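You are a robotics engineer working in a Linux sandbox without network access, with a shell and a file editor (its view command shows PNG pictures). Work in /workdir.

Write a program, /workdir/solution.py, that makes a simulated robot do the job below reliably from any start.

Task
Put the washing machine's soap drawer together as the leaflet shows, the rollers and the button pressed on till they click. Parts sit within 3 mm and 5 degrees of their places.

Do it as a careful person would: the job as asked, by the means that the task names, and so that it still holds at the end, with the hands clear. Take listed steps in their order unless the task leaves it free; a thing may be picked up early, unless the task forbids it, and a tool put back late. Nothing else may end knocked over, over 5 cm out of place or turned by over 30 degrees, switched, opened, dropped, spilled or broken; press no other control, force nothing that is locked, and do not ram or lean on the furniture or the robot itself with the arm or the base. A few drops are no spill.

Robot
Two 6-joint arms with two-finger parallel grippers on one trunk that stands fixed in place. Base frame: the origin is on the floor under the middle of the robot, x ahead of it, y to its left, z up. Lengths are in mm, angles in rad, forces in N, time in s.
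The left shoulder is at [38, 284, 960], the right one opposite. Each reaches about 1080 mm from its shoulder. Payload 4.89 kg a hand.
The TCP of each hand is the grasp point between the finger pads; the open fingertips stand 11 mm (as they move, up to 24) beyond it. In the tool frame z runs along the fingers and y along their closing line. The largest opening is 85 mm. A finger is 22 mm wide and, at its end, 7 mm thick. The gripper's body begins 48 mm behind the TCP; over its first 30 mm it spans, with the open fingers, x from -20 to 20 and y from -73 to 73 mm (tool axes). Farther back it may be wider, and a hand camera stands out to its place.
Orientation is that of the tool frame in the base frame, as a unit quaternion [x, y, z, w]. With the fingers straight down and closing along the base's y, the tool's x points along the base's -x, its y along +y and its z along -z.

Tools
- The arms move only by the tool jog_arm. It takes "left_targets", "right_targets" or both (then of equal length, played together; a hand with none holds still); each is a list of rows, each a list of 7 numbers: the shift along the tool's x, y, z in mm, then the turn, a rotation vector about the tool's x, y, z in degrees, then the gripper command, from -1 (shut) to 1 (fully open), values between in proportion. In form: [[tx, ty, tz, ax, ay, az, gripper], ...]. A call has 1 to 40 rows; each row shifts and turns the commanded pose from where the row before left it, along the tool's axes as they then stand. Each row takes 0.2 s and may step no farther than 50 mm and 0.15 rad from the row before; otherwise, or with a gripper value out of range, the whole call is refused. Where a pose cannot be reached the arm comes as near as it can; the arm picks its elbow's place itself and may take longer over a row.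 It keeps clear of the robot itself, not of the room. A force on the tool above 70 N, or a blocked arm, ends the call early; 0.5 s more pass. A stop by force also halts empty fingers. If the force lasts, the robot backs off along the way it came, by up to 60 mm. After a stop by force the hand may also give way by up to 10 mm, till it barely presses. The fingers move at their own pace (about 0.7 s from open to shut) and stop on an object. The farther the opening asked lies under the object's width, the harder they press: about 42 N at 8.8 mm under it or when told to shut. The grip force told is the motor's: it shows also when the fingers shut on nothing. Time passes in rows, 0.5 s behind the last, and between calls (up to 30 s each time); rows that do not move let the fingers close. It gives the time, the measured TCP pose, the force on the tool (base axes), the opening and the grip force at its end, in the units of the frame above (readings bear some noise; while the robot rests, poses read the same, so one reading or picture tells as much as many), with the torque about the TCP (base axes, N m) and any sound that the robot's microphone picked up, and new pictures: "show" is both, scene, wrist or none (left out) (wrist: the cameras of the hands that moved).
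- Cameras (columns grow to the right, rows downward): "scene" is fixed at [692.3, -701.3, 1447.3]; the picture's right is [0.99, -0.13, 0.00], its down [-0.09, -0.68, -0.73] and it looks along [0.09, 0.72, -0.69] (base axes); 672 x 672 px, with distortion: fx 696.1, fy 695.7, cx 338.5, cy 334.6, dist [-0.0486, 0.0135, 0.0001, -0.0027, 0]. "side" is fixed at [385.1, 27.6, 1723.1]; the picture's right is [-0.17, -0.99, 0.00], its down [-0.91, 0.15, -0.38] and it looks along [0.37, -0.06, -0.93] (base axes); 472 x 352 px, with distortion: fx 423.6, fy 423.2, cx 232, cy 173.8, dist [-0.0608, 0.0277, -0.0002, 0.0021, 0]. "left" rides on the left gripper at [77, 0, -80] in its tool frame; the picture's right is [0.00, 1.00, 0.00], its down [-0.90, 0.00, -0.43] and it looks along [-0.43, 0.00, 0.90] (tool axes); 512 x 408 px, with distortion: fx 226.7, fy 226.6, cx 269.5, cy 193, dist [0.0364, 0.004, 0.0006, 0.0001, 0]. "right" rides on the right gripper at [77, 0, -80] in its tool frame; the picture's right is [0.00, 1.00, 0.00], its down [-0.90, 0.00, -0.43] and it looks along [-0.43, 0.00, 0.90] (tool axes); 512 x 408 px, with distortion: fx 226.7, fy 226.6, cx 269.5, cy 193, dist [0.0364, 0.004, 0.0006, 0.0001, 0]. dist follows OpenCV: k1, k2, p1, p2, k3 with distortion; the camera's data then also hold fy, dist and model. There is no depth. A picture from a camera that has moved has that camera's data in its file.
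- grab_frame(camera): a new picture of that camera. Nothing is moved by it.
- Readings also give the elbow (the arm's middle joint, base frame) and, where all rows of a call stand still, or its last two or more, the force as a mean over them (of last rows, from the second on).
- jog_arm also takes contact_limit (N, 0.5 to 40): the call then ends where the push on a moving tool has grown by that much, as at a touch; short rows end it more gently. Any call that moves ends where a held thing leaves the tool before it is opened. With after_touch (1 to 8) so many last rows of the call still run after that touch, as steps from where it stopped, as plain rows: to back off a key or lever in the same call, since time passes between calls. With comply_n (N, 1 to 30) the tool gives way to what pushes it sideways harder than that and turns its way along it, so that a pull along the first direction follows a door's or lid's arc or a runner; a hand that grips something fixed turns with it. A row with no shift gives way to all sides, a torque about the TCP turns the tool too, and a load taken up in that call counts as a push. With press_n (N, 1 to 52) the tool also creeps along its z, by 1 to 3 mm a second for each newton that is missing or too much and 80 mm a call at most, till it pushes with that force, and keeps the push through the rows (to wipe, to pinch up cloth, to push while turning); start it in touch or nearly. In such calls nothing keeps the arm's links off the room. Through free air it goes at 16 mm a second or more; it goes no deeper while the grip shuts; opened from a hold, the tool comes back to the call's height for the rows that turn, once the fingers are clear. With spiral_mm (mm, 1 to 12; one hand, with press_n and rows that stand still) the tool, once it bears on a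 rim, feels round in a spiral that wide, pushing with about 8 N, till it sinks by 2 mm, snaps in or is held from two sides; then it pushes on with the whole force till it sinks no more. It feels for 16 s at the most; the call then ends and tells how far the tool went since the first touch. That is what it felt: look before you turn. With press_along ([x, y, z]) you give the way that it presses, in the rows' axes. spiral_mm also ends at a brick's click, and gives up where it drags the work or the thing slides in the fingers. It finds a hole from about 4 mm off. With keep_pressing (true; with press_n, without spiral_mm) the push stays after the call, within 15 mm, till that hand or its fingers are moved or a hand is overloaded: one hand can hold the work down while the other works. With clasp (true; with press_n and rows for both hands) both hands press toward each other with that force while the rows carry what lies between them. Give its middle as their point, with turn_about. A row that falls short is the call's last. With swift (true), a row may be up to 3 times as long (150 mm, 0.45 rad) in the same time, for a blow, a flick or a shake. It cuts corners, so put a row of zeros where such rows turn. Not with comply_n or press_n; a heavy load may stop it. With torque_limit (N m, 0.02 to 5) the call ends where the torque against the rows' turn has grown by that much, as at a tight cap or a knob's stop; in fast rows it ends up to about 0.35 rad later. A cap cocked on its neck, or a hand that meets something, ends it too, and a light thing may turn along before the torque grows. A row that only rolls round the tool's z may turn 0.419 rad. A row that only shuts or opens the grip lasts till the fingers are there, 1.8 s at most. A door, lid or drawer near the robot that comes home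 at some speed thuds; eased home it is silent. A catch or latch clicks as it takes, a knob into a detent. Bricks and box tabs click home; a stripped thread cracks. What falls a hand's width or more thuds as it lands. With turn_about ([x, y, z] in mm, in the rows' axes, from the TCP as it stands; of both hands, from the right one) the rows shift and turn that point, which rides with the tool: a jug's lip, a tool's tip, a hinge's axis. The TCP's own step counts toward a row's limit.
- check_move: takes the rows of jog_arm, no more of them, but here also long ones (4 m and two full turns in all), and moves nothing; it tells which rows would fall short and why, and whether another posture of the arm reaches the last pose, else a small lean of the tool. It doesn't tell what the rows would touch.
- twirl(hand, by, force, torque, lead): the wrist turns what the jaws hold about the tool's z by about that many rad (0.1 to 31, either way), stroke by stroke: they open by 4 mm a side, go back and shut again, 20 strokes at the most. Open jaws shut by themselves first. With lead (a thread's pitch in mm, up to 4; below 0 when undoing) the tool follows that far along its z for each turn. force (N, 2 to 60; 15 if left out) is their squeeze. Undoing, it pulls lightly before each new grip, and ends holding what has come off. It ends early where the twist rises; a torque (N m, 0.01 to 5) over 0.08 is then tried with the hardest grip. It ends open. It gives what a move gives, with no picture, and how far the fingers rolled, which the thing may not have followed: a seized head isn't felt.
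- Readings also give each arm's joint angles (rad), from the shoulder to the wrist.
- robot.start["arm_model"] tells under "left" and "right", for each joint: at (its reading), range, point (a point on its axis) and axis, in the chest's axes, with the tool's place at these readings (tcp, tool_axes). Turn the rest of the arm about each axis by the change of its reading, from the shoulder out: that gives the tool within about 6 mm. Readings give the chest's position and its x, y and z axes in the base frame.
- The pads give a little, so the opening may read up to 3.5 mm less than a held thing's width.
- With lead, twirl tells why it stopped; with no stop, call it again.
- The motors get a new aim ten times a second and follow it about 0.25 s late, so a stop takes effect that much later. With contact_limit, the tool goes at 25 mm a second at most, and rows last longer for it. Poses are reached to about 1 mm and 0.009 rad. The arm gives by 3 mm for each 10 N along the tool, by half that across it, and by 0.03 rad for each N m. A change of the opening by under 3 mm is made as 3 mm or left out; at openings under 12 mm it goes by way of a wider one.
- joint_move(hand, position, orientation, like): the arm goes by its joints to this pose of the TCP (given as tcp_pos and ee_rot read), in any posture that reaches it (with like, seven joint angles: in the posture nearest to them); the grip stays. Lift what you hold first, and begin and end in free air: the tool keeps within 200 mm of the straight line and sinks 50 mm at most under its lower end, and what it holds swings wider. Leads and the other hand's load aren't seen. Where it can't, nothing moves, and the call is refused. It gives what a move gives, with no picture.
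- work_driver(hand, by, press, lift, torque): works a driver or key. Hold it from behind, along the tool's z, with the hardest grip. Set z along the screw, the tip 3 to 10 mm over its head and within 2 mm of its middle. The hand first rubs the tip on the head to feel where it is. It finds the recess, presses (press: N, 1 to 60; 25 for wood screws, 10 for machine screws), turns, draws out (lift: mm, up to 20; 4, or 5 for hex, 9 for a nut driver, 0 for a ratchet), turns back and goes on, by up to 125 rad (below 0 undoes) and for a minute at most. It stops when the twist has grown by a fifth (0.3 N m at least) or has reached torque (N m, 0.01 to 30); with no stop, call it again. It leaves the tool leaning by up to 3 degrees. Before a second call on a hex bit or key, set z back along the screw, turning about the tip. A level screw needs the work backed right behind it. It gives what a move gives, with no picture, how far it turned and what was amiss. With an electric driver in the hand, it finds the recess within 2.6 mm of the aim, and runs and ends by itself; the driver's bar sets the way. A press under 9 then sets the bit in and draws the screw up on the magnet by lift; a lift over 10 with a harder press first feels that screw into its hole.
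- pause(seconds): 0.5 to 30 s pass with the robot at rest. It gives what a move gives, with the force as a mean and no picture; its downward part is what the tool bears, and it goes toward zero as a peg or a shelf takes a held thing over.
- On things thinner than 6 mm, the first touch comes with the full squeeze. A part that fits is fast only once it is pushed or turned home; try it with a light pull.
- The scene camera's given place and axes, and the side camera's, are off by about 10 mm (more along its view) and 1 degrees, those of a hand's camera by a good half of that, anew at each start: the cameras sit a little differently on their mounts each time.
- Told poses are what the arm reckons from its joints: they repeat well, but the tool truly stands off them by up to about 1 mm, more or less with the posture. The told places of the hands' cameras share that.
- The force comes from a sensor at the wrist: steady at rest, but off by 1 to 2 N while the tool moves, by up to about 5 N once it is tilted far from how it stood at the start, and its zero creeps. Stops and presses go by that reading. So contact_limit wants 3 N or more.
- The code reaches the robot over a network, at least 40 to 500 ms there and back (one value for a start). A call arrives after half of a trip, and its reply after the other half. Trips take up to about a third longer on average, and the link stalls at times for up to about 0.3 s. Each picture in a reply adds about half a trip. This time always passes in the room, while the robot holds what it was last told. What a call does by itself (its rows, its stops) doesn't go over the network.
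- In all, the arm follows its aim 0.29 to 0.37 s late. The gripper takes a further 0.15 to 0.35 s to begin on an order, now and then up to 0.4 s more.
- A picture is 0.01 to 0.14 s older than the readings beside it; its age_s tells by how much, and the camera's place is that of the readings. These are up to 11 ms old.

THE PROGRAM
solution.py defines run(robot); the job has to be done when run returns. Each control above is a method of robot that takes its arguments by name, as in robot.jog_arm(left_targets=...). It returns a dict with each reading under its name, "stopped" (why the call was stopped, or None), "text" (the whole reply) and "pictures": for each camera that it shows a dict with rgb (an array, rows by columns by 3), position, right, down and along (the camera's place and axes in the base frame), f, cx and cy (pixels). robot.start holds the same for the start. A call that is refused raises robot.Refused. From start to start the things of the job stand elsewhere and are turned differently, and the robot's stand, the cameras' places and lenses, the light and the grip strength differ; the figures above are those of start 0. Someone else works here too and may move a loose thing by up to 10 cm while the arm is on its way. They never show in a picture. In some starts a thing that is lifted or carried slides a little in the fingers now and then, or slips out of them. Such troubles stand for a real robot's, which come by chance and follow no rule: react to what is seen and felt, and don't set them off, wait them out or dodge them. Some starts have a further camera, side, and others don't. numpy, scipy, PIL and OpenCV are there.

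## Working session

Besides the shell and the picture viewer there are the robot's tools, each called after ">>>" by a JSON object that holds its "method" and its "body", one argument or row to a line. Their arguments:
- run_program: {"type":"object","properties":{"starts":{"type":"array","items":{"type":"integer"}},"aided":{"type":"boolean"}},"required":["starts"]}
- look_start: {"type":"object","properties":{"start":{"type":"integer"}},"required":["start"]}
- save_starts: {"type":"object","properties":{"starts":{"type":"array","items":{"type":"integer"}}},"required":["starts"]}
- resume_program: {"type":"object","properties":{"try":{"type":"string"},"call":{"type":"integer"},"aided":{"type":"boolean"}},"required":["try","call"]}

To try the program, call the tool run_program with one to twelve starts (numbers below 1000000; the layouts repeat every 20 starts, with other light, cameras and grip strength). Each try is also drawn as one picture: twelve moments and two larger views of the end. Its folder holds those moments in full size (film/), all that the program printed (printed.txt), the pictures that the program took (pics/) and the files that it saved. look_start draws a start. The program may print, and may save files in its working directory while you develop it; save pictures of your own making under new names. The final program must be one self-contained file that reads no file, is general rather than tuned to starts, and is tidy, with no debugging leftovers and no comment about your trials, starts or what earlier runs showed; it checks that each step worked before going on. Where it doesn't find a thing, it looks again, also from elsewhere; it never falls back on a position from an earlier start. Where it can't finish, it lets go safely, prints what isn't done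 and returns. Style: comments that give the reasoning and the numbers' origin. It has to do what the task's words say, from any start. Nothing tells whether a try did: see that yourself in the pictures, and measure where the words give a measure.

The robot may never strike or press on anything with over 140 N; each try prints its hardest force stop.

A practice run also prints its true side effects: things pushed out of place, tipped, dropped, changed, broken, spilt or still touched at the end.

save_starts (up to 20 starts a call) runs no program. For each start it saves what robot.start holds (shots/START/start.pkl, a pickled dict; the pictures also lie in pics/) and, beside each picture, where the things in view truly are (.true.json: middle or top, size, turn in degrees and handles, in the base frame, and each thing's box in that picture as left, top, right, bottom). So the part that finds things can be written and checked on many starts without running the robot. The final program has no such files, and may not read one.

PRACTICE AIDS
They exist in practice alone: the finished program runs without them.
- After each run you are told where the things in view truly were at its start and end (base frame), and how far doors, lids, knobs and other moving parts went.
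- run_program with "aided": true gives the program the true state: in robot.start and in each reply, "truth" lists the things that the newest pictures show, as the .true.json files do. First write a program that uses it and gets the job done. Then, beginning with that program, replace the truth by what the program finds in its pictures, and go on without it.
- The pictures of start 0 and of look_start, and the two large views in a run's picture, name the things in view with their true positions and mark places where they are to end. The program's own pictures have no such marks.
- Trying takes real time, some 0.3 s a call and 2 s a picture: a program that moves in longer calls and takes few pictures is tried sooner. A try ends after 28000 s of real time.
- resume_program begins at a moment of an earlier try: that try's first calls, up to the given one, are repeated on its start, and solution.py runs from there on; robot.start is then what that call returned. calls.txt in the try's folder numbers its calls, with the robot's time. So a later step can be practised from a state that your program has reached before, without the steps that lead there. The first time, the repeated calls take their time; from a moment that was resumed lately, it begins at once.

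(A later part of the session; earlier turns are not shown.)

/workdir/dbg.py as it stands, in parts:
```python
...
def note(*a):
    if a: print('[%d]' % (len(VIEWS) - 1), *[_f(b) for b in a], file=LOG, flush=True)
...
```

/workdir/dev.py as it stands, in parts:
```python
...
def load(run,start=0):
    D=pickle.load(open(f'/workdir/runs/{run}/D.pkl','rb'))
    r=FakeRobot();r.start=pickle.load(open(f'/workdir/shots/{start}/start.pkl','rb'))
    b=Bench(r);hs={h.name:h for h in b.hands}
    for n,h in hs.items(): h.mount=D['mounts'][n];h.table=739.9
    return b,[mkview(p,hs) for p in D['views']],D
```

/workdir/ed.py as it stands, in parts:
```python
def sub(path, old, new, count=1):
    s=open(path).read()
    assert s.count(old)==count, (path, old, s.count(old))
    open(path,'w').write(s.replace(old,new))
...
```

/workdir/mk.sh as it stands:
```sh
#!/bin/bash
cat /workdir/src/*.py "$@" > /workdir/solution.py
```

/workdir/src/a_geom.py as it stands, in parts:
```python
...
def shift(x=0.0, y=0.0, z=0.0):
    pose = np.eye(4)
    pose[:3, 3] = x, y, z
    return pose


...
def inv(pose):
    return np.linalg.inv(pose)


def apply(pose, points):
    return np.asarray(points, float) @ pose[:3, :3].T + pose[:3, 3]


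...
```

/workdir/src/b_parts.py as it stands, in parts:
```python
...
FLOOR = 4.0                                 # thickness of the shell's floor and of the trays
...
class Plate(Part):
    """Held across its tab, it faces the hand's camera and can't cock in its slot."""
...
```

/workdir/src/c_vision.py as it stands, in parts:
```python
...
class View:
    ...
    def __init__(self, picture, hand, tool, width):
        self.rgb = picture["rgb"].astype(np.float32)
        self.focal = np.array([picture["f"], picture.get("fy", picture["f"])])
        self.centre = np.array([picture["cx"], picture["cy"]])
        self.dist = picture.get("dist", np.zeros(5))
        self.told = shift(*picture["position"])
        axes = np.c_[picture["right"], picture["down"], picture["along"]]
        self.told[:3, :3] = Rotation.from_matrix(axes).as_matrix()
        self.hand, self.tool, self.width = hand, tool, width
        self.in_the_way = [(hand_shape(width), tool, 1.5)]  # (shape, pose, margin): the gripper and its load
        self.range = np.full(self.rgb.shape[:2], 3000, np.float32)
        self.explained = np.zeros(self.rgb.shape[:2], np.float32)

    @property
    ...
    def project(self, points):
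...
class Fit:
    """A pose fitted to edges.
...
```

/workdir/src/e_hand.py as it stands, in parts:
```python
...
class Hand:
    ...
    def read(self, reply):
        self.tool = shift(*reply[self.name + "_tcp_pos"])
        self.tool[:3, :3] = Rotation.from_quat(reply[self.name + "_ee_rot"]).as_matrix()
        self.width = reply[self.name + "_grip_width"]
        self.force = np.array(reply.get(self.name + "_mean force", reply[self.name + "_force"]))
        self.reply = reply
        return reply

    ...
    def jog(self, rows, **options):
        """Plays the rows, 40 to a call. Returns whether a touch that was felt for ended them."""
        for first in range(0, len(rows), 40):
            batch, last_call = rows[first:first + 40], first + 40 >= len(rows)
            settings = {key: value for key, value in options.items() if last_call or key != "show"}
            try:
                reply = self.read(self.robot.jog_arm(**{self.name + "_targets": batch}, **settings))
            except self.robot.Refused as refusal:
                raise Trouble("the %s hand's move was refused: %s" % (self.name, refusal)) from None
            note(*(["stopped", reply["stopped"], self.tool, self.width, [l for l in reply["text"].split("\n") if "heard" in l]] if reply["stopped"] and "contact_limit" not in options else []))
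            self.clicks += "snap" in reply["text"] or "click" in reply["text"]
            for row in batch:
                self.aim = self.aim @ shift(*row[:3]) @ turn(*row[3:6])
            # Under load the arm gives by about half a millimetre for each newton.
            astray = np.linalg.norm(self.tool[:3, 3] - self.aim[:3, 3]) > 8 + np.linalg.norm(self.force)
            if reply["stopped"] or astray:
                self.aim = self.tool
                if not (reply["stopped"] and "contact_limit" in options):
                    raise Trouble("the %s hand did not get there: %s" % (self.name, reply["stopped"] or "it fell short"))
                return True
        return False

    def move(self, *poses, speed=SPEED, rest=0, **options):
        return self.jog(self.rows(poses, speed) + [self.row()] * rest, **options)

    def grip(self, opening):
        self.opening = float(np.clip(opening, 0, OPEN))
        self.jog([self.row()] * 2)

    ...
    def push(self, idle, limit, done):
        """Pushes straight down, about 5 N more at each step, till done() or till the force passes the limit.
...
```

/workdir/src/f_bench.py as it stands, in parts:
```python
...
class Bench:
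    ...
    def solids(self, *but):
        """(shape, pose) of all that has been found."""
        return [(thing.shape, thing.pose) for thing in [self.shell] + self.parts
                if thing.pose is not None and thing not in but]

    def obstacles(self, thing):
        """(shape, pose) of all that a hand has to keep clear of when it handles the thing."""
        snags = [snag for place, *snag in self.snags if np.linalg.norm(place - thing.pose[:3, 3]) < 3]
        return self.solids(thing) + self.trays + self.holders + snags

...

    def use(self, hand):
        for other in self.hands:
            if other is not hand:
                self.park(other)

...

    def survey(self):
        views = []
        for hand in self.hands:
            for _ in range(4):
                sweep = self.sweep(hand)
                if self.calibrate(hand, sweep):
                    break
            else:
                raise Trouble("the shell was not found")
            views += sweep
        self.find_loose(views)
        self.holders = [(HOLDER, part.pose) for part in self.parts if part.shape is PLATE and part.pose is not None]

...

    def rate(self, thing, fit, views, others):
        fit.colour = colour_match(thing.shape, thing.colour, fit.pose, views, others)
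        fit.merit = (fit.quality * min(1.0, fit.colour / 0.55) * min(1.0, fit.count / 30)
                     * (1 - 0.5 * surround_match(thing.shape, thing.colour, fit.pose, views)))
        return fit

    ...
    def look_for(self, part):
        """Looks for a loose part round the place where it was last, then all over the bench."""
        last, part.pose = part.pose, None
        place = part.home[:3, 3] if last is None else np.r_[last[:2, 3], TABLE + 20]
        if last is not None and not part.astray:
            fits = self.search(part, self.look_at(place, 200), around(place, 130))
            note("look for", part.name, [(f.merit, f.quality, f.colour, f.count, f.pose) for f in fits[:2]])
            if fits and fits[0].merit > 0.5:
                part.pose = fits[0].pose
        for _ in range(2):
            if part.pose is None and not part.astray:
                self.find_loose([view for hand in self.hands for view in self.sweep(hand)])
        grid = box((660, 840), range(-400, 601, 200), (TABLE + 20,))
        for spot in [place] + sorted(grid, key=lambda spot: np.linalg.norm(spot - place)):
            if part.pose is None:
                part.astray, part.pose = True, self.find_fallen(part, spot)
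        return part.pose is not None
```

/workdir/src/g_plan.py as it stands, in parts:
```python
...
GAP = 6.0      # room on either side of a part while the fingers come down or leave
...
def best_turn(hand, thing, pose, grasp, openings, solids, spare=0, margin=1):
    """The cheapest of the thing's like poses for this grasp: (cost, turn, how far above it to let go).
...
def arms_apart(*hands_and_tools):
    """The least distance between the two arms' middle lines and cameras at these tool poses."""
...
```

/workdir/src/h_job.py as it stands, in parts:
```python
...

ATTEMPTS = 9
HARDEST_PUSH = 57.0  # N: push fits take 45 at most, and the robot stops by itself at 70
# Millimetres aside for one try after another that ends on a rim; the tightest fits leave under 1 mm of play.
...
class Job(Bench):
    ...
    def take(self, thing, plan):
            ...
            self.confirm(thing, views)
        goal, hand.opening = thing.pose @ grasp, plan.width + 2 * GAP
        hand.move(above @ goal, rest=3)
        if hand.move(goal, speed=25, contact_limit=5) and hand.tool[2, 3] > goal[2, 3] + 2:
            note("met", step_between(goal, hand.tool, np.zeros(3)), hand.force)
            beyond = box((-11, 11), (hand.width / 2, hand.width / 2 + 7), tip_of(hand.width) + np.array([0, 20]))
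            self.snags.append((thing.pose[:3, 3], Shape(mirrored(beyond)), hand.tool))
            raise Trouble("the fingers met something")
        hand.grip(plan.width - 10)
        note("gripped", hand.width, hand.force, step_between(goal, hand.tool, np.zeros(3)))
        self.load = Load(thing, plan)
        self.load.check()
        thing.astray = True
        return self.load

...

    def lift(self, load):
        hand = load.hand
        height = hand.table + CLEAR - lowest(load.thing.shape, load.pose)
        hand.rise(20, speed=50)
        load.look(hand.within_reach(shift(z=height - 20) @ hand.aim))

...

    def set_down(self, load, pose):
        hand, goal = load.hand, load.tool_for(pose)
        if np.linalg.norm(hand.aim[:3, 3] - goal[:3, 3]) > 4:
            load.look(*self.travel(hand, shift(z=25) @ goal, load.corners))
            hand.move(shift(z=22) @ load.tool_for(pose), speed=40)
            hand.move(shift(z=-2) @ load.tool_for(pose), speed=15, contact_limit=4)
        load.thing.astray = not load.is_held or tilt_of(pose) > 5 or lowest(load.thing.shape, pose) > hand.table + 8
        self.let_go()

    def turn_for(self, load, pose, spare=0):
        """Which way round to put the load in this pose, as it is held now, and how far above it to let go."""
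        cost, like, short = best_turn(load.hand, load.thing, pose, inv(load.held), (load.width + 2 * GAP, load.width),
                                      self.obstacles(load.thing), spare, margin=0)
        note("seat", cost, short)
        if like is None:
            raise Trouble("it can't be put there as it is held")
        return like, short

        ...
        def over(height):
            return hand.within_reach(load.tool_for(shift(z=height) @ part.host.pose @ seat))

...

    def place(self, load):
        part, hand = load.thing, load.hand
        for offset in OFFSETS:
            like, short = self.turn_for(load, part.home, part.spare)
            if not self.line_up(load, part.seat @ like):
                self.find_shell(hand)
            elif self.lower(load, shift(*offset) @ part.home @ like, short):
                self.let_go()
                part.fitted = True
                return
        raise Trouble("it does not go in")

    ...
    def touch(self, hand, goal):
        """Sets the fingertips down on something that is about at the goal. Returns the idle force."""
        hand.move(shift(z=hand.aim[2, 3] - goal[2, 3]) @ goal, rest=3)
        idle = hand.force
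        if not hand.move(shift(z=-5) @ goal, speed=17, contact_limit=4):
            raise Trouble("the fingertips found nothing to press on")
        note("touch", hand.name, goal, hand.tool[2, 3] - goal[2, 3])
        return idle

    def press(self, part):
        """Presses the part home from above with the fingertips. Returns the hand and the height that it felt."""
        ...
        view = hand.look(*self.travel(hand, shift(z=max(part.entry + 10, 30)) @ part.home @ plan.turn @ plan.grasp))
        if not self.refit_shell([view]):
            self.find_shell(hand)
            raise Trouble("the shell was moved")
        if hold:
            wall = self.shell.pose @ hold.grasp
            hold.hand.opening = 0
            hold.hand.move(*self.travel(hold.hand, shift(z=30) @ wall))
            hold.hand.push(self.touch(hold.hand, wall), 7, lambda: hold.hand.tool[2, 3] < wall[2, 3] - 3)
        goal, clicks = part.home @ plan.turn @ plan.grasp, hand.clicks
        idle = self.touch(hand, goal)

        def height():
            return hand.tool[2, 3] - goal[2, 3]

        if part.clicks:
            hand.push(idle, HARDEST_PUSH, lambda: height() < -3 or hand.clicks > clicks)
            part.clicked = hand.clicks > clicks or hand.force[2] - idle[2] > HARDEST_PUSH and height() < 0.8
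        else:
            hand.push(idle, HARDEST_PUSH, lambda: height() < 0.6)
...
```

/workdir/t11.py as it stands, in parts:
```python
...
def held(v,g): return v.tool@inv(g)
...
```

```bash
cd /workdir && grep -E "DROP|fallen|truth|=====|TROUBLE|picks|checkpoint" runs/026_start205/log.txt | cut -c1-200 | head -40; echo; grep -E "DROP|fallen|truth|=====|TROUBLE|picks|checkpoint" runs/026_start210/log.txt | cut -c1-200 | sed -n 14,75p
```

```text
[25] checkpoint 28 pink insert
[25] ===== pink insert left 2.48 <-2.7 0.0 57.1 yaw 0.0 lean [ 0. -8.]> None
[28] DROP pink insert <817.54 26.47 827.71 yaw 0.00 rv [-0.05 -0.01]> 6 8
[28] TROUBLE pink insert dropped on purpose
[32] fallen pink insert 0.28 0.40 0.44 838 [789.53 144.36 795.08] 131.25 [-0.11 -0.74 -0.66]
[32]    truth (((804.00 200.00 766.00) 90))
[36] fallen pink insert 0.27 0.38 0.40 672 [811.1  -81.34 778.11] 30.71 [-0.51  0.04  0.86]
[36]    truth (((804.00 200.00 766.00) 90))
[40] fallen pink insert 0.28 0.42 0.42 891 [788.83 147.6  788.47] 139.43 [-0.07 -0.65 -0.76]
[40]    truth (((804.00 200.00 766.00) 90))
[44] fallen pink insert 0.99 0.99 0.97 876 [803.72 200.46 765.64] 179.79 [ 0.  0. -1.]
[48] fallen pink insert 0.96 0.96 0.98 1002 [803.84 200.57 765.75] 179.93 [ 0.  0. -1.]
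[48]    truth (((804.00 200.00 766.00) 90))
[48] picks 318
[48] ===== pink insert right 3.35 <0.00 -26.84 -4.84 yaw -90.00 rv [-45.  -0.]> <719.56 -536.20 762.21 yaw 174.29 rv [-89.55   8.96]>
[54] fallen pink insert 0.91 0.91 0.94 1106 [ 720.45 -513.21  760.1 ] 90.18 [ 0.1   0.99 -0.  ]
[58] fallen pink insert 0.90 0.90 0.96 1002 [ 720.2  -513.39  761.16] 179.37 [-0.01 -0.01 -1.  ]
[58]    truth ()
[58] picks 252
[58] ===== pink insert right 4.01 <31.32 0.00 -9.32 yaw 0.00 rv [  0. -45.]> <734.73 184.45 772.21 yaw 92.86 rv [-89.89  -4.49]>
[64] fallen pink insert 0.92 0.92 0.94 971 [733.18 206.03 771.9 ] 89.87 [-0.05  1.    0.  ]
[68] fallen pink insert 0.97 0.97 0.96 932 [733.16 206.24 771.78] 89.94 [-0.05  1.    0.  ]
[68]    truth (((733.00 206.00 772.00) 90))
[68] picks 802
[68] ===== pink insert left 4.14 <31.3 0.0 53.3 yaw 0.0 lean [ 0. 45.]> <826.18 331.20 740.21 yaw 92.86 rv [0. 0.]>
[74] ===== pink insert left 2.55 <-0.0 1.6 49.0 yaw -90.0 lean [-8. -0.]> None
[81] checkpoint 154 blue insert
[81] ===== blue insert left 1.30 <-0.0 0.0 55.8 yaw 0.0 lean [ 0. -0.]> None
[91] checkpoint 200 tube in the pink insert
[91] ===== tube in the pink insert right 0.72 <-0.0 0.0 68.0 yaw 0.0 lean [ 0. -0.]> None
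[98] checkpoint 220 tube in the blue insert
[98] ===== tube in the blue insert left 0.72 <-0.0 0.0 68.0 yaw 0.0 lean [ 0. -0.]> None
[105] checkpoint 240 pink cover
[105] ===== pink cover left 3.93 <-2.5 0.0 27.6 yaw 0.0 lean [ 0. -8.]> None
[112] checkpoint 256 blue cover
[112] ===== blue cover left 2.50 <-0.0 0.0 26.3 yaw 0.0 lean [ 0. -0.]> None
[119] checkpoint 272 comb
[119] ===== comb right 1.56 <-0.0 0.0 70.3 yaw 0.0 lean [ 0. -0.]> None
[126] checkpoint 292 flap
[126] ===== flap right 1.33 <-0.0 0.0 68.3 yaw 0.0 lean [ 0. -0.]> None

[52] TROUBLE blue insert dropped on purpose
[56] fallen blue insert 0.25 0.49 0.28 720 [798.35 -43.35 777.82] 111.33 [-0.9  -0.25 -0.36]
[56]    truth (((848.00 207.00 766.00) 90))
[60] fallen blue insert 0.24 0.45 0.29 475 [801.86 -17.74 772.45] 153.46 [ 0.43 -0.11 -0.89]
[60]    truth (((848.00 207.00 766.00) 90))
[64] fallen blue insert 0.08 0.40 0.11 413 [770.87 -25.27 775.82] 165.64 [ 0.24  0.04 -0.97]
[64]    truth (((848.00 207.00 766.00) 90))
[68] fallen blue insert 0.16 0.40 0.21 295 [800.94 -26.75 794.49] 103.05 [-0.11  0.97 -0.23]
[68]    truth (((848.00 207.00 766.00) 90))
[72] fallen blue insert 0.22 0.37 0.33 571 [ 776.56 -318.52  782.54] 109.98 [ 0.37  0.86 -0.34]
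[72]    truth (((848.00 207.00 766.00) 90))
[76] fallen blue insert 0.95 0.95 0.94 882 [848.25 207.34 765.57] 178.96 [ 0.02 -0.   -1.  ]
[80] fallen blue insert 0.94 0.94 0.96 830 [848.11 207.26 765.75] 179.27 [ 0.01 -0.   -1.  ]
[80]    truth (((848.00 207.00 766.00) 90))
[80] picks 272
[80] ===== blue insert right 3.70 <31.32 0.00 -9.32 yaw 0.00 rv [  0. -45.]> <724.00 -436.00 768.11 yaw -90.00 rv [90. -0.]>
[86] fallen blue insert 0.97 0.97 0.93 1005 [ 724.59 -457.91  767.68] 89.58 [ 0.   -1.    0.01]
[90] fallen blue insert 0.91 0.91 0.94 1054 [ 724.3  -457.56  767.87] 90.24 [-1. -0. -0.]
[90]    truth (((724.00 -458.00 768.00) 90))
[90] picks 681
[90] ===== blue insert right 3.36 <31.3 0.0 53.3 yaw 0.0 lean [ 0. 45.]> <808.00 -464.00 740.11 yaw 90.00 rv [0. 0.]>
[96] ===== blue insert right 1.16 <-0.0 0.0 47.7 yaw -90.0 lean [-0. -0.]> None
[103] checkpoint 212 tube in the pink insert
[103] ===== tube in the pink insert left 0.72 <-0.0 0.0 68.0 yaw 0.0 lean [ 0. -0.]> None
[110] checkpoint 233 tube in the blue insert
[110] ===== tube in the blue insert left 0.97 <-0.0 0.0 68.0 yaw 0.0 lean [ 0. -0.]> None
[113] DROP tube in the blue insert <806.41 -27.86 826.91 yaw -22.15 rv [-0.15 -0.47]> 8 10
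[113] TROUBLE tube in the blue insert dropped on purpose
[117] fallen tube in the blue insert 0.47 0.76 0.91 383 [769.2   12.42 752.03] 90.35 [-0.95  0.3  -0.01]
[121] fallen tube in the blue insert 0.36 0.66 0.93 403 [769.41  12.87 751.56] 90.79 [-0.95  0.31 -0.01]
[121]    truth (((722.00 -41.00 780.00) 0) ((769.00 12.00 752.00) 90))
[121] picks 0
[121] picks 0
[121] TROUBLE tube in the blue insert it can't be reached
[125] fallen tube in the blue insert 0.32 0.60 0.97 412 [769.26  12.81 751.77] 89.79 [-0.95  0.3   0.  ]
[125]    truth (((722.00 -41.00 780.00) 0) ((769.00 12.00 752.00) 90))
[129] fallen tube in the blue insert 0.35 0.67 0.98 310 [771.03  12.31 750.64] 88.66 [ 0.95 -0.32  0.02]
[133] fallen tube in the blue insert 0.36 0.66 0.93 407 [769.17  12.88 751.8 ] 90.31 [-0.95  0.3  -0.01]
[133]    truth (((722.00 -41.00 780.00) 0) ((769.00 12.00 752.00) 90))
[133] picks 0
[133] picks 0
[133] TROUBLE tube in the blue insert it can't be reached
[137] fallen tube in the blue insert 0.32 0.58 0.97 489 [771.31  12.75 751.54] 90.44 [ 0.93 -0.37 -0.01]
[137]    truth (((722.00 -41.00 780.00) 0) ((769.00 12.00 752.00) 90))
[141] fallen tube in the blue insert 0.37 0.70 0.97 363 [771.    12.41 750.88] 88.67 [ 0.94 -0.33  0.02]
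[145] fallen tube in the blue insert 0.36 0.66 0.93 401 [769.    12.87 752.19] 90.06 [-0.95  0.31 -0.  ]
[145]    truth (((722.00 -41.00 780.00) 0) ((769.00 12.00 752.00) 90))
[145] picks 0
[145] picks 0
[145] TROUBLE tube in the blue insert it can't be reached
[149] fallen tube in the blue insert 0.32 0.60 0.98 495 [771.24  12.17 751.49] 89.74 [ 0.95 -0.31  0.  ]
[149]    truth (((722.00 -41.00 780.00) 0) ((769.00 12.00 752.00) 90))
[153] fallen tube in the blue insert 0.35 0.65 0.96 367 [770.91  12.3  751.8 ] 89.89 [ 0.95 -0.32  0.  ]
[157] fallen tube in the blue insert 0.38 0.71 0.94 401 [769.32  12.89 751.33] 90.53 [-0.95  0.31 -0.01]
[157]    truth (((722.00 -41.00 780.00) 0) ((769.00 12.00 752.00) 90))
[157] picks 0
[157] picks 0
[157] TROUBLE tube in the blue insert it can't be reached
[161] fallen tube in the blue insert 0.30 0.56 0.96 491 [771.64  12.97 751.37] 90.36 [ 0.92 -0.4  -0.01]
[161]    truth (((722.00 -41.00 780.00) 0) ((769.00 12.00 752.00) 90))
[165] fallen tube in the blue insert 0.38 0.71 0.97 313 [771.01  12.32 750.29] 88.24 [ 0.95 -0.32  0.03]
[169] fallen tube in the blue insert 0.37 0.68 0.92 403 [769.15  12.84 751.66] 90.44 [-0.95  0.31 -0.01]
```

```bash
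cd /workdir && cat runs/0{19,20,23,24,25,26}*/printed.txt | grep -E "^[a-z ]+: " | sed 's/^[a-z ]*: //' | cut -c1-90 | sort | uniq -c | sort -rn; grep -h "touch " runs/0{19,20,23,26}*/log.txt | awk '{print $NF}' | sort -n | awk '{a[NR]=$1} END {print NR, a[1], a[2], a[3], a[int(NR/10)], a[int(NR/2)], a[NR]}'; sed -n 548,562p runs/026_start201/calls.txt
```

```text
     18 dropped on purpose
     13 it is not where it was
      7 it does not go in
      5 it was not found
      5 it can't be reached
      2 the fingertips found nothing to press on
      1 the left hand did not get there: stopped in row 8 (left hand): the held thing left the too
      1 it is not in the fingers
73 -1.15 -0.82 -0.81 -0.26 1.62 14.86
548 1789.8 s jog_arm
549 1791.8 s jog_arm
550 1793.5 s jog_arm
551 1796.4 s jog_arm
552 1800.0 s jog_arm
553 1801.6 s jog_arm
554 1804.8 s jog_arm
555 1806.1 s jog_arm
556 1807.3 s jog_arm
557 1809.0 s jog_arm
558 1812.0 s jog_arm
559 1813.3 s jog_arm
560 1814.5 s jog_arm
561 1815.8 s jog_arm
562 1817.0 s jog_arm
```

```bash
cd /workdir && grep checkpoint runs/026_start201/log.txt | tail -4; awk 'NR>=515 && NR<=568 {printf "%s:%.1f ", $1, $2-p} {p=$2}' runs/026_start201/calls.txt; head -3 runs/026_start201/calls.txt; ls runs/026_start201
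```

```text
[198] checkpoint 452 left roller
[217] checkpoint 509 right roller
[233] checkpoint 568 button
[249] checkpoint 606 panel
515:1.3 516:1.4 517:2.6 518:3.5 519:2.0 520:1.7 521:1.3 522:1.3 523:1.2 524:1.3 525:1.2 526:1.3 527:1.2 528:1.3 529:1.6 530:1.5 531:2.1 532:1.8 533:3.8 534:3.6 535:1.6 536:3.0 537:1.9 538:1.5 539:3.4 540:2.0 541:1.7 542:2.2 543:3.8 544:1.6 545:3.1 546:1.8 547:1.5 548:3.5 549:2.0 550:1.7 551:2.9 552:3.6 553:1.6 554:3.2 555:1.3 556:1.2 557:1.7 558:3.0 559:1.3 560:1.2 561:1.3 562:1.2 563:1.3 564:1.3 565:1.4 566:3.9 567:1.5 568:1.7 1 1.8 s jog_arm
2 4.1 s jog_arm
3 6.5 s jog_arm
D.pkl
S.pkl
calls.txt
film
film.png
log.txt
pics
printed.txt
solution.py
```

```bash
cd /workdir && cat > solution.py <<'EOF'
def run(robot):
    print(robot.start["stopped"]); print(robot.start["text"][:900])
    print(robot.pause(seconds=0.5)["text"][:600])
EOF
```

```text
(no output)
```

>>> {"method": "resume_program", "body": {
  "try": "026_start201",
  "call": 536
}}

```text
start 201: the program ran to its end; ended at 1763 s after 1 calls; force stops 0; side effects: soap drawer is still touched; picture: runs/027_start201/film.png
truly, at the start (base frame, mm): soap drawer shell middle [695.0, 21.0, 765.0], turned -179.0 degrees; blue softener insert middle [824.0, 215.0, 766.0], turned -90.0 degrees; white siphon tube middle [666.0, 215.0, 774.0], turned -90.0 degrees; blue softener cover middle [736.0, 215.0, 750.0], turned -90.0 degrees; pink bleach insert middle [686.0, 407.0, 762.0], turned 83.0 degrees; white siphon tube middle [666.0, 305.0, 774.0], turned -90.0 degrees; pink bleach cover middle [795.0, 314.0, 750.0], turned 165.0 degrees; blue liquid flap middle [751.0, -281.0, 772.0], turned -94.0 degrees; grey prewash comb middle [758.0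, -181.0, 772.0], turned -94.0 degrees; white front panel middle [823.0, -236.0, 778.0], turned -94.0 degrees; black guide roller middle [698.0, -167.0, 751.0], turned -94.0 degrees; black guide roller middle [691.0, -287.0, 751.0], turned -94.0 degrees; orange release button middle [694.0, -227.0, 752.0], turned -94.0 degrees; cup tray middle [750.0, 260.0, 746.0], turned -90.0 degrees; panel tray middle [754.0, -231.0, 749.0], turned -94.0 degrees
truly, at the end (base frame, mm): soap drawer shell middle [695.0, 19.0, 765.0], turned -179.0 degrees; blue softener insert middle [695.0, 69.0, 766.0], turned -179.0 degrees; white siphon tube middle [695.0, 69.0, 780.0], turned 125.0 degrees; blue softener cover middle [695.0, 70.0, 788.0], turned -179.0 degrees; pink bleach insert middle [696.0, -18.0, 766.0], turned 1.0 degrees; white siphon tube middle [696.0, -18.0, 780.0], turned 137.0 degrees; pink bleach cover middle [696.0, -17.0, 788.0], turned 1.0 degrees; blue liquid flap middle [745.0, -13.0, 772.0], turned 1.0 degrees; grey prewash comb middle [644.0, 36.0, 772.0], turned 1.0 degrees; white front panel middle [823.0, -236.0, 778.0], turned -94.0 degrees; black guide roller middle [788.0, -72.0, 770.0], turned -169.0 degrees; black guide roller middle [604.0, -76.0, 771.0], turned -96.0 degrees; orange release button middle [695.0, -227.0, 752.0], turned -94.0 degrees; cup tray middle [750.0, 260.0, 746.0], turned -90.0 degrees; panel tray middle [754.0, -231.0, 749.0], turned -94.0 degrees; soap drawer leaflet middle [1070.0, 70.0, 873.0], turned -85.0 degrees
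None
clock: 1761.8
left_tcp_pos: [770.6, 89.2, 804.3]
left_ee_rot: [0.702, 0.712, 0.002, 0.002]
left_force: [-0.6, -0.1, 0.4]
left_torque: [0.04, -0.05, 0.03]
left_grip_width: 0.0
left_gripper_force: 31.2
left_joint angles: [0.265, 0.876, 0.0, 1.19, 2.07, 1.573, -1.292]
left_elbow: [372.9, 328.2, 1231.9]
right_tcp_pos: [603.9, -75.7, 831.1]
right_ee_rot: [-0.616, 0.788, 0.001, 0.0]
right_force: [-0.6, 0.8, 1.0]
right_torque: [-0.11, -0.09, 0.0]
right_grip_width: 0.0
right_gripper_force: 28.4
right_joint angles: [0.354, 0.559, 0.0, 1.695, 2.251, 1.569, -0.974]
right_elbow: [269.0, -334.9, 1320.2]
left joints allow a turn about the tool's z of: [1.745, -4.363]
chest position: [-0.0, 0.1, 960.0]
chest axes: [[1.0, 0.0, 0.0], [0.0, 1.0, 0.0], [0.0, 0.0, 1.0]]
clock: 1763.0
left_tcp_pos: [770.6, 89.2, 804.3]
left_ee_rot: [0.702, 0.712, 0.002, 0.002]
left_force: [-0.9, -0.1, 1.0]
left_mean force: [-0.61, -0.34, 0.89]
left_torque: [0.04, -0.07, 0.03]
left_grip_width: 0.0
left_gripper_force: 31.7
left_joint angles: [0.265, 0.876, 0.0, 1.19, 2.07, 1.573, -1.292]
left_elbow: [372.9, 328.2, 1231.9]
right_tcp_pos: [603.9, -75.7, 831.1]
right_ee_rot: [-0.616, 0.788, 0.001, 0.0]
right_force: [-0.6, 0.9, 0.9]
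right_mean force: [-0.58, 0.86, 1.0]
right_torque: [-0.13, -0.08, 0.01]
right_grip_width: 0.0
right_gripper_force: 28.4
right_joint angles: [0.353, 0.55
```

```bash
cd /workdir && grep -h "lowered True" runs/026_start201/log.txt | sed 's/.*stopped in row [0-9]* //' | sort | uniq -c | head; sed -n '/checkpoint 452/,/checkpoint 509/p' runs/026_start201/log.txt | grep -E "=====|touch|push|press" | cut -c1-150 | tail -22; echo; grep -h -A12 -E "^\[[0-9]+\] pressed" runs/020*/log.txt | grep -E "gripped" | cut -c1-110 | head -30
```

```text
      3 (left hand): the force on the tool changed by as much as was asked; the commanded pose now lies on the row's line, as far along as the tool got
      5 (right hand): the force on the tool changed by as much as was asked; the commanded pose now lies on the row's line, as far along as the tool got
[198] ===== left roller right 1.40 <-0.0 0.0 28.4 yaw 0.0 lean [ 0. -0.]> None
[209] ===== left roller right 1.92 <-0.0 0.0 28.4 yaw 0.0 lean [ 0. -0.]> None
[212]    push <787.0 -73.3 792.3 yaw 0.3 lean [-0.1  0.6]> [ 0.57 -0.41  1.45] 0 17.60
[212]    push <787.3 -73.2 792.1 yaw 0.3 lean [-0.1  0.6]> [ 0.17 -0.51  5.75] 0 17.60
[212]    push <787.4 -73.1 792.0 yaw 0.3 lean [-0.1  0.6]> [-1.93 -1.21  9.55] 0 17.60
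[212]    push <787.4 -73.2 791.9 yaw 0.3 lean [-0.1  0.5]> [-2.83 -1.71 13.25] 0 17.60
[212]    push <787.2 -73.1 791.7 yaw 0.3 lean [0.1 0. ]> [-0.43 -1.11 18.65] 0 17.60
[212] pushed <0.87 0.04 1.14 yaw -0.04 rv [ 0.12 -0.32]>
[215] touch left <617.3 88.1 804.3 yaw 0.5 lean [0. 0.]> 0.06
[215]    push <616.2 88.1 804.4 yaw 0.3 lean [-0.   0.2]> [ 0.19 -0.45  0.65] 0 0.00
[215]    push <616.2 88.1 804.3 yaw 0.3 lean [-0.1  0.1]> [-0.61  0.05  4.55] 0 0.00
[215]    push <616.2 88.1 804.3 yaw 0.3 lean [-0.   0.1]> [-2.21  0.95 11.25] 0 0.00
[215] touch right <787.1 -73.6 801.3 yaw 0.5 lean [0. 0.]> 1.07
[215]    push <786.8 -73.7 802.4 yaw 0.2 lean [ 0.  -0.2]> [ 0.41 -0.31  0.89] 0 0.00
[215]    push <786.8 -73.7 802.2 yaw 0.2 lean [ 0.  -0.2]> [-0.79 -0.91  5.59] 0 0.00
[215]    push <786.9 -73.7 802.1 yaw 0.2 lean [ 0.  -0.2]> [-1.99 -1.31  9.49] 0 0.00
[215]    push <787.1 -73.7 801.9 yaw 0.2 lean [ 0.  -0.3]> [-2.99 -1.81 13.29] 0 0.00
[215]    push <787.3 -73.6 801.6 yaw 0.2 lean [ 0.  -0.3]> [-3.99 -2.21 18.79] 0 0.00
[215]    push <787.2 -73.5 800.8 yaw 0.3 lean [ 0.  -0.5]> [-1.79 -2.61 20.29] 1 0.00
[215] pressed -0.53 [-1.79 -2.61 20.29] 1

[93] gripped 17.90 [-0.51  0.25  0.69] [ 0.48  0.06  2.38 -0.    0.12 -0.18]
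[110] gripped 12.00 [-0.61 -0.27  0.61] [-0.12  0.32 -0.23 -0.11  0.05  0.06]
[37] gripped 56.00 [-0.19  0.51  0.73] [-0.63  0.44 -0.6   0.    0.08 -0.03]
[47] gripped 15.50 [ 0.11  0.43 -0.01] [ 0.23 -0.08  0.22 -0.11  0.01 -0.12]
[104] gripped 17.50 [-0.98  0.93 -0.52] [ 0.18 -0.13  0.43 -0.02  0.12  0.02]
[121] gripped 12.00 [-0.85  1.07  1.11] [-0.17  0.08  0.43  0.13 -0.32 -0.07]
[37] gripped 44.00 [-0.51  0.2   0.56] [ 0.4   0.36 -0.84  0.01  0.29  0.18]
[47] gripped 16.00 [-0.04 -0.45  0.53] [-0.11 -0.08  0.35 -0.08 -0.13  0.21]
[106] gripped 22.00 [-0.37 -0.29  0.9 ] [ 0.41 -0.07  0.06 -0.1  -0.24 -0.19]
[116] gripped 12.00 [-0.71 -0.08  0.95] [0.26 0.15 0.13 0.06 0.22 0.04]
[98] gripped 17.70 [ 1.93 -0.92 -0.38] [ 0.17 -0.44  1.59  0.07  0.1  -0.24]
[115] gripped 12.00 [ 0.97 -0.09 -0.5 ] [ 0.39 -0.24 -0.03 -0.08 -0.11  0.01]
[44] gripped 16.00 [-0.36 -0.04  0.46] [ 0.31  0.62  0.62  0.21  0.24 -0.21]
[96] gripped 17.90 [ 0.02 -0.19  0.62] [-0.1   0.44  0.11  0.23 -0.11 -0.03]
[106] gripped 21.40 [ 0.03 -0.01  0.7 ] [ 0.22  0.19  1.82 -0.17 -0.16 -0.17]
[100] gripped 21.60 [ 0.4  -0.28  0.61] [ 0.41 -0.06  0.44  0.   -0.11  0.22]
[98] gripped 17.90 [0.91 0.34 0.22] [ 0.45 -0.45  2.38 -0.    0.23  0.11]
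[117] gripped 12.00 [0.91 0.67 0.26] [ 0.63  0.3   0.05 -0.09 -0.26 -0.13]
[37] gripped 44.10 [ 0.13 -1.05  0.29] [ 0.2  -0.22 -0.56 -0.2   0.09 -0.07]
[112] gripped 17.90 [0.31 0.11 0.69] [-0.08 -0.02  2.04 -0.   -0.23 -0.19]
[122] gripped 21.70 [0.51 0.6  0.57] [ 0.51  0.23  0.83 -0.11 -0.23  0.29]
[93] gripped 17.80 [-0.31  0.46  0.48] [ 0.29 -0.19  2.7   0.05 -0.09 -0.27]
[103] gripped 22.00 [0.42 0.11 0.86] [ 0.69  0.26  2.22 -0.13 -0.03 -0.09]
[44] gripped 16.00 [-0.27 -0.19 -0.06] [ 0.44  0.72  0.71  0.21 -0.35 -0.13]
[61] gripped 44.10 [-0.24  0.16  0.08] [ 0.71 -0.23  0.82  0.04 -0.09  0.15]
[119] gripped 11.80 [0.3  0.13 0.44] [-0.81  0.91 -0.15  0.14 -0.01 -0.1 ]
```

```bash
cd /workdir && cat > /tmp/e2.py <<'EOF'
from ed import *
f='src/h_job.py'
sub(f,'''            hold.hand.push(self.touch(hold.hand, wall), 7, lambda: hold.hand.tool[2, 3] < wall[2, 3] - 3)
        goal, clicks = part.home @ plan.turn @ plan.grasp, hand.clicks
        idle = self.touch(hand, goal)
''','''            idle_on_wall = self.touch(hold.hand, wall)
        goal, clicks = part.home @ plan.turn @ plan.grasp, hand.clicks
        idle = self.touch(hand, goal)
        if hold:  # only now, as a stop at a touch takes the load off both arms
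            hold.hand.push(idle_on_wall, 7, lambda: hold.hand.tool[2, 3] < wall[2, 3] - 3)
''')
sub(f,'hand.move(shift(z=-5) @ goal, speed=17, contact_limit=4)','hand.move(shift(z=-7) @ goal, speed=17, contact_limit=4)')
f='src/e_hand.py'
sub(f,'            astray = np.linalg.norm','            missed = np.linalg.norm')
sub(f,'if reply["stopped"] or astray:','if reply["stopped"] or missed:')
s=open('src/a_geom.py').read()
open('src/a_geom.py','w').write('''"""Puts the washing machine's soap drawer together in the order of its leaflet.

The hand cameras sweep the bench and are calibrated on the drawer's shell; every thing is located
by fitting the edges of its model to the pictures. For each part the program chooses a hand and a
grasp that are in reach and clear of everything, looks again before it grips, sees how the part
sits in the fingers, and lowers it into its seat by feel. It then checks the part by camera and
presses it home with the fingertips where need be; the rollers and the button have to click.
A part that was moved or has fallen is looked for, set upright and taken again.
"""

'''+s)
EOF
PYTHONPATH=. python3 /tmp/e2.py
cat > final.py <<'EOF'
import ast,glob,collections,re
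s=''.join(open(f).read() for f in sorted(glob.glob('/workdir/src/*.py')))
drop=set()
for n in ast.walk(ast.parse(s)):
    if isinstance(n,ast.Expr) and isinstance(n.value,ast.Call) and getattr(n.value.func,'id','')=='note': drop|=set(range(n.lineno,n.end_lineno+1))
s=''.join(l for i,l in enumerate(s.splitlines(True),1) if i not in drop)
t=ast.parse(s);open('/workdir/solution.py','w').write(s)
print(len(s.splitlines()),'lines; longest',max(map(len,s.splitlines())),'note' in re.findall(r'\b\w+(?=\()',s))
for f in ast.walk(t):
    if isinstance(f,ast.FunctionDef):
        st={n.id for n in ast.walk(f) if isinstance(n,ast.Name) and isinstance(n.ctx,ast.Store)}|{a.arg for a in f.args.args}
        ld={n.id for n in ast.walk(f) if isinstance(n,ast.Name) and isinstance(n.ctx,ast.Load)}
        if st-ld-{'_','self'}: print('unused in',f.name,st-ld-{'_','self'})
loads={n.id for n in ast.walk(t) if isinstance(n,ast.Name) and isinstance(n.ctx,ast.Load)}|{n.attr for n in ast.walk(t) if isinstance(n,ast.Attribute) and isinstance(n.ctx,ast.Load)}
defs={n.name for n in ast.walk(t) if isinstance(n,(ast.FunctionDef,ast.ClassDef))}|{n.attr for n in ast.walk(t) if isinstance(n,ast.Attribute) and isinstance(n.ctx,ast.Store)}|{n.id for n in ast.walk(t) if isinstance(n,ast.Name) and isinstance(n.ctx,ast.Store)}
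print('never read',defs-loads)
print([i for i,l in enumerate(s.splitlines(),1) if len(l)>125])
EOF
python3 final.py
```

```text
1872 lines; longest 133 False
unused in turn_for {'cost'}
never read {'_', 'run'}
[291, 448, 1684]
```

```bash
cd /workdir && awk 'length>122 {print NR": "$0}' solution.py
```

```text
291:         return np.linalg.norm(step[:2]) < 3 and np.linalg.norm(step[3:5]) < 8 and abs(step[5]) < 8 and step[2] < self.guided + 2
338:             + [Plate("comb", "grey", shell, shift(-18, -50.4, FLOOR)), Plate("flap", "blue", shell, shift(32, 50.4, FLOOR))]
436:         self.explained = cv2.dilate((bends | steps).astype(np.float32), cv2.getStructuringElement(cv2.MORPH_CROSS, (3, 3)))
448:     chosen = chosen[~view.explained[tuple(view.project(apply(pose, shape.points[chosen])).round().astype(int).T[::-1])].astype(bool)]
600:     weights = [np.full(len(group), share / len(group)) for group, share in ((edges, 0.65), (skin, 0.35), (outside, -0.35))]
905:         return [up] * bool(up[2, 3] > self.aim[2, 3] + 3) + across[:-1] + [over] * bool(over[2, 3] > goal[2, 3] + 3) + [goal]
1275:                 inset = min(np.minimum(11 - np.abs(face[:, 0] - aside), first + depth - face[:, 2]).max() for face in local)
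1465:                 apart = arms_apart((presser, part.home @ press.turn @ press.grasp), (holder, bench.shell.pose @ hold.grasp))
1684:             fit = Fit(part.host.shape, part.host.pose, [view], (1, 1, 0.3, 0.1, 0.1, 1.5), (3, 2), self.solids(part.host, part))
```

```bash
cd /workdir && cat > /tmp/e3.py <<'EOF'
from ed import *
f='src/b_parts.py'
sub(f,'''        return np.linalg.norm(step[:2]) < 3 and np.linalg.norm(step[3:5]) < 8 and abs(step[5]) < 8 and step[2] < self.guided + 2
''','''        return (np.linalg.norm(step[:2]) < 3 and step[2] < self.guided + 2
                and np.linalg.norm(step[3:5]) < 8 and abs(step[5]) < 8)
''')
sub(f,'''            + [Plate("comb", "grey", shell, shift(-18, -50.4, FLOOR)), Plate("flap", "blue", shell, shift(32, 50.4, FLOOR))]
''','''            + [Plate("comb", "grey", shell, shift(-18, -50.4, FLOOR)),
               Plate("flap", "blue", shell, shift(32, 50.4, FLOOR))]
''')
f='src/c_vision.py'
sub(f,'''        self.explained = cv2.dilate((bends | steps).astype(np.float32), cv2.getStructuringElement(cv2.MORPH_CROSS, (3, 3)))
''','''        cross = cv2.getStructuringElement(cv2.MORPH_CROSS, (3, 3))
        self.explained = cv2.dilate((bends | steps).astype(np.float32), cross)
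''')
sub(f,'''    chosen = chosen[~view.explained[tuple(view.project(apply(pose, shape.points[chosen])).round().astype(int).T[::-1])].astype(bool)]
''','''    columns, rows = view.project(apply(pose, shape.points[chosen])).round().astype(int).T
    chosen = chosen[view.explained[rows, columns] == 0]  # another thing's edge proves nothing about this one
''')
sub(f,'''        self.range = np.full(self.rgb.shape[:2], 3000, np.float32)
        self.explained = np.zeros(self.rgb.shape[:2], np.float32)
''','''        self.range = np.full(self.rgb.shape[:2], 3000, np.float32)  # for each pixel, how far off a known thing is
        self.explained = np.zeros(self.rgb.shape[:2], np.float32)  # 1 on the edges of known things
''')
f='src/d_search.py'
sub(f,'''    weights = [np.full(len(group), share / len(group)) for group, share in ((edges, 0.65), (skin, 0.35), (outside, -0.35))]
''','''    weights = [np.full(len(group), share / len(group))
               for group, share in ((edges, 0.65), (skin, 0.35), (outside, -0.35))]
''')
f='src/e_hand.py'
sub(f,'''        return [up] * bool(up[2, 3] > self.aim[2, 3] + 3) + across[:-1] + [over] * bool(over[2, 3] > goal[2, 3] + 3) + [goal]
''','''        way_up = [up] if up[2, 3] > self.aim[2, 3] + 3 else []
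        way_down = [over, goal] if over[2, 3] > goal[2, 3] + 3 else [goal]
        return way_up + across[:-1] + way_down
''')
f='src/g_plan.py'
sub(f,'''                inset = min(np.minimum(11 - np.abs(face[:, 0] - aside), first + depth - face[:, 2]).max() for face in local)
''','''                inset = min(np.minimum(11 - np.abs(face[:, 0] - aside), first + depth - face[:, 2]).max()
                            for face in local)
''')
sub(f,'''                apart = arms_apart((presser, part.home @ press.turn @ press.grasp), (holder, bench.shell.pose @ hold.grasp))
''','''                apart = arms_apart((presser, part.home @ press.turn @ press.grasp),
                                   (holder, bench.shell.pose @ hold.grasp))
''')
f='src/h_job.py'
sub(f,'''            fit = Fit(part.host.shape, part.host.pose, [view], (1, 1, 0.3, 0.1, 0.1, 1.5), (3, 2), self.solids(part.host, part))
''','''            # An insert has about a millimetre of play in its pocket.
            others = self.solids(part.host, part)
            fit = Fit(part.host.shape, part.host.pose, [view], (1, 1, 0.3, 0.1, 0.1, 1.5), (3, 2), others)
''')
sub(f,'''        cost, like, short = best_turn(load.hand, load.thing, pose, inv(load.held), (load.width + 2 * GAP, load.width),
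                                      self.obstacles(load.thing), spare, margin=0)
        note("seat", cost, short)
''','''        _, like, short = best_turn(load.hand, load.thing, pose, inv(load.held), (load.width + 2 * GAP, load.width),
                                   self.obstacles(load.thing), spare, margin=0)
        note("seat", _, short)
''')
sub(f,'''        hand.grip(plan.width - 10)
''','''        hand.grip(plan.width - 10)  # from 8.8 mm under the width on, the fingers press their hardest
''')
sub(f,'''    def lift(self, load):
''','''    def lift(self, load):
        """Straight up, slowly at first, then a look at how the part is held."""
''')
sub(f,'''    def set_down(self, load, pose):
''','''    def set_down(self, load, pose):
        """Lowers the load to the pose till it bears, and lets it go."""
''')
sub(f,'''    def place(self, load):
''','''    def place(self, load):
        """Puts the held part into its seat, a little to one side or another if it comes down on a rim."""
''')
sub(f,'''ATTEMPTS = 9
''','''ATTEMPTS = 9  # for each part; one that has fallen on its head takes up to four moves
''')
f='src/f_bench.py'
sub(f,'''    def use(self, hand):
''','''    def use(self, hand):
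        """Gives the hand the whole bench to itself."""
''')
sub(f,'''    def survey(self):
''','''    def survey(self):
        """Calibrates both cameras, and finds the shell, the trays and the parts."""
''')
sub(f,'''    def rate(self, thing, fit, views, others):
''','''    def rate(self, thing, fit, views, others):
        """Gives the fit a merit from 0 to 1: it needs edges in place, enough of them, and its colour within them."""
''')
sub(f,'''        """Looks for a loose part round the place where it was last, then all over the bench."""
''','''        """Looks for a loose part round the place where it was last, then all over the bench.

        It may have been moved by up to 10 cm. One that no hand has lifted is first looked for standing upright.
        """
''')
EOF
PYTHONPATH=. python3 /tmp/e3.py && python3 final.py && ./mk.sh dbg.py exp6.py && sed -i 's/^def dump(\*\*extra): .*/def dump(**extra): pickle.dump(dict(views=[dict(v, rgb=None) for v in VIEWS[-1:]], **extra), open("D.pkl", "wb"))/' solution.py
```

```text
1892 lines; longest 122 False
never read {'run', '_'}
[]
```

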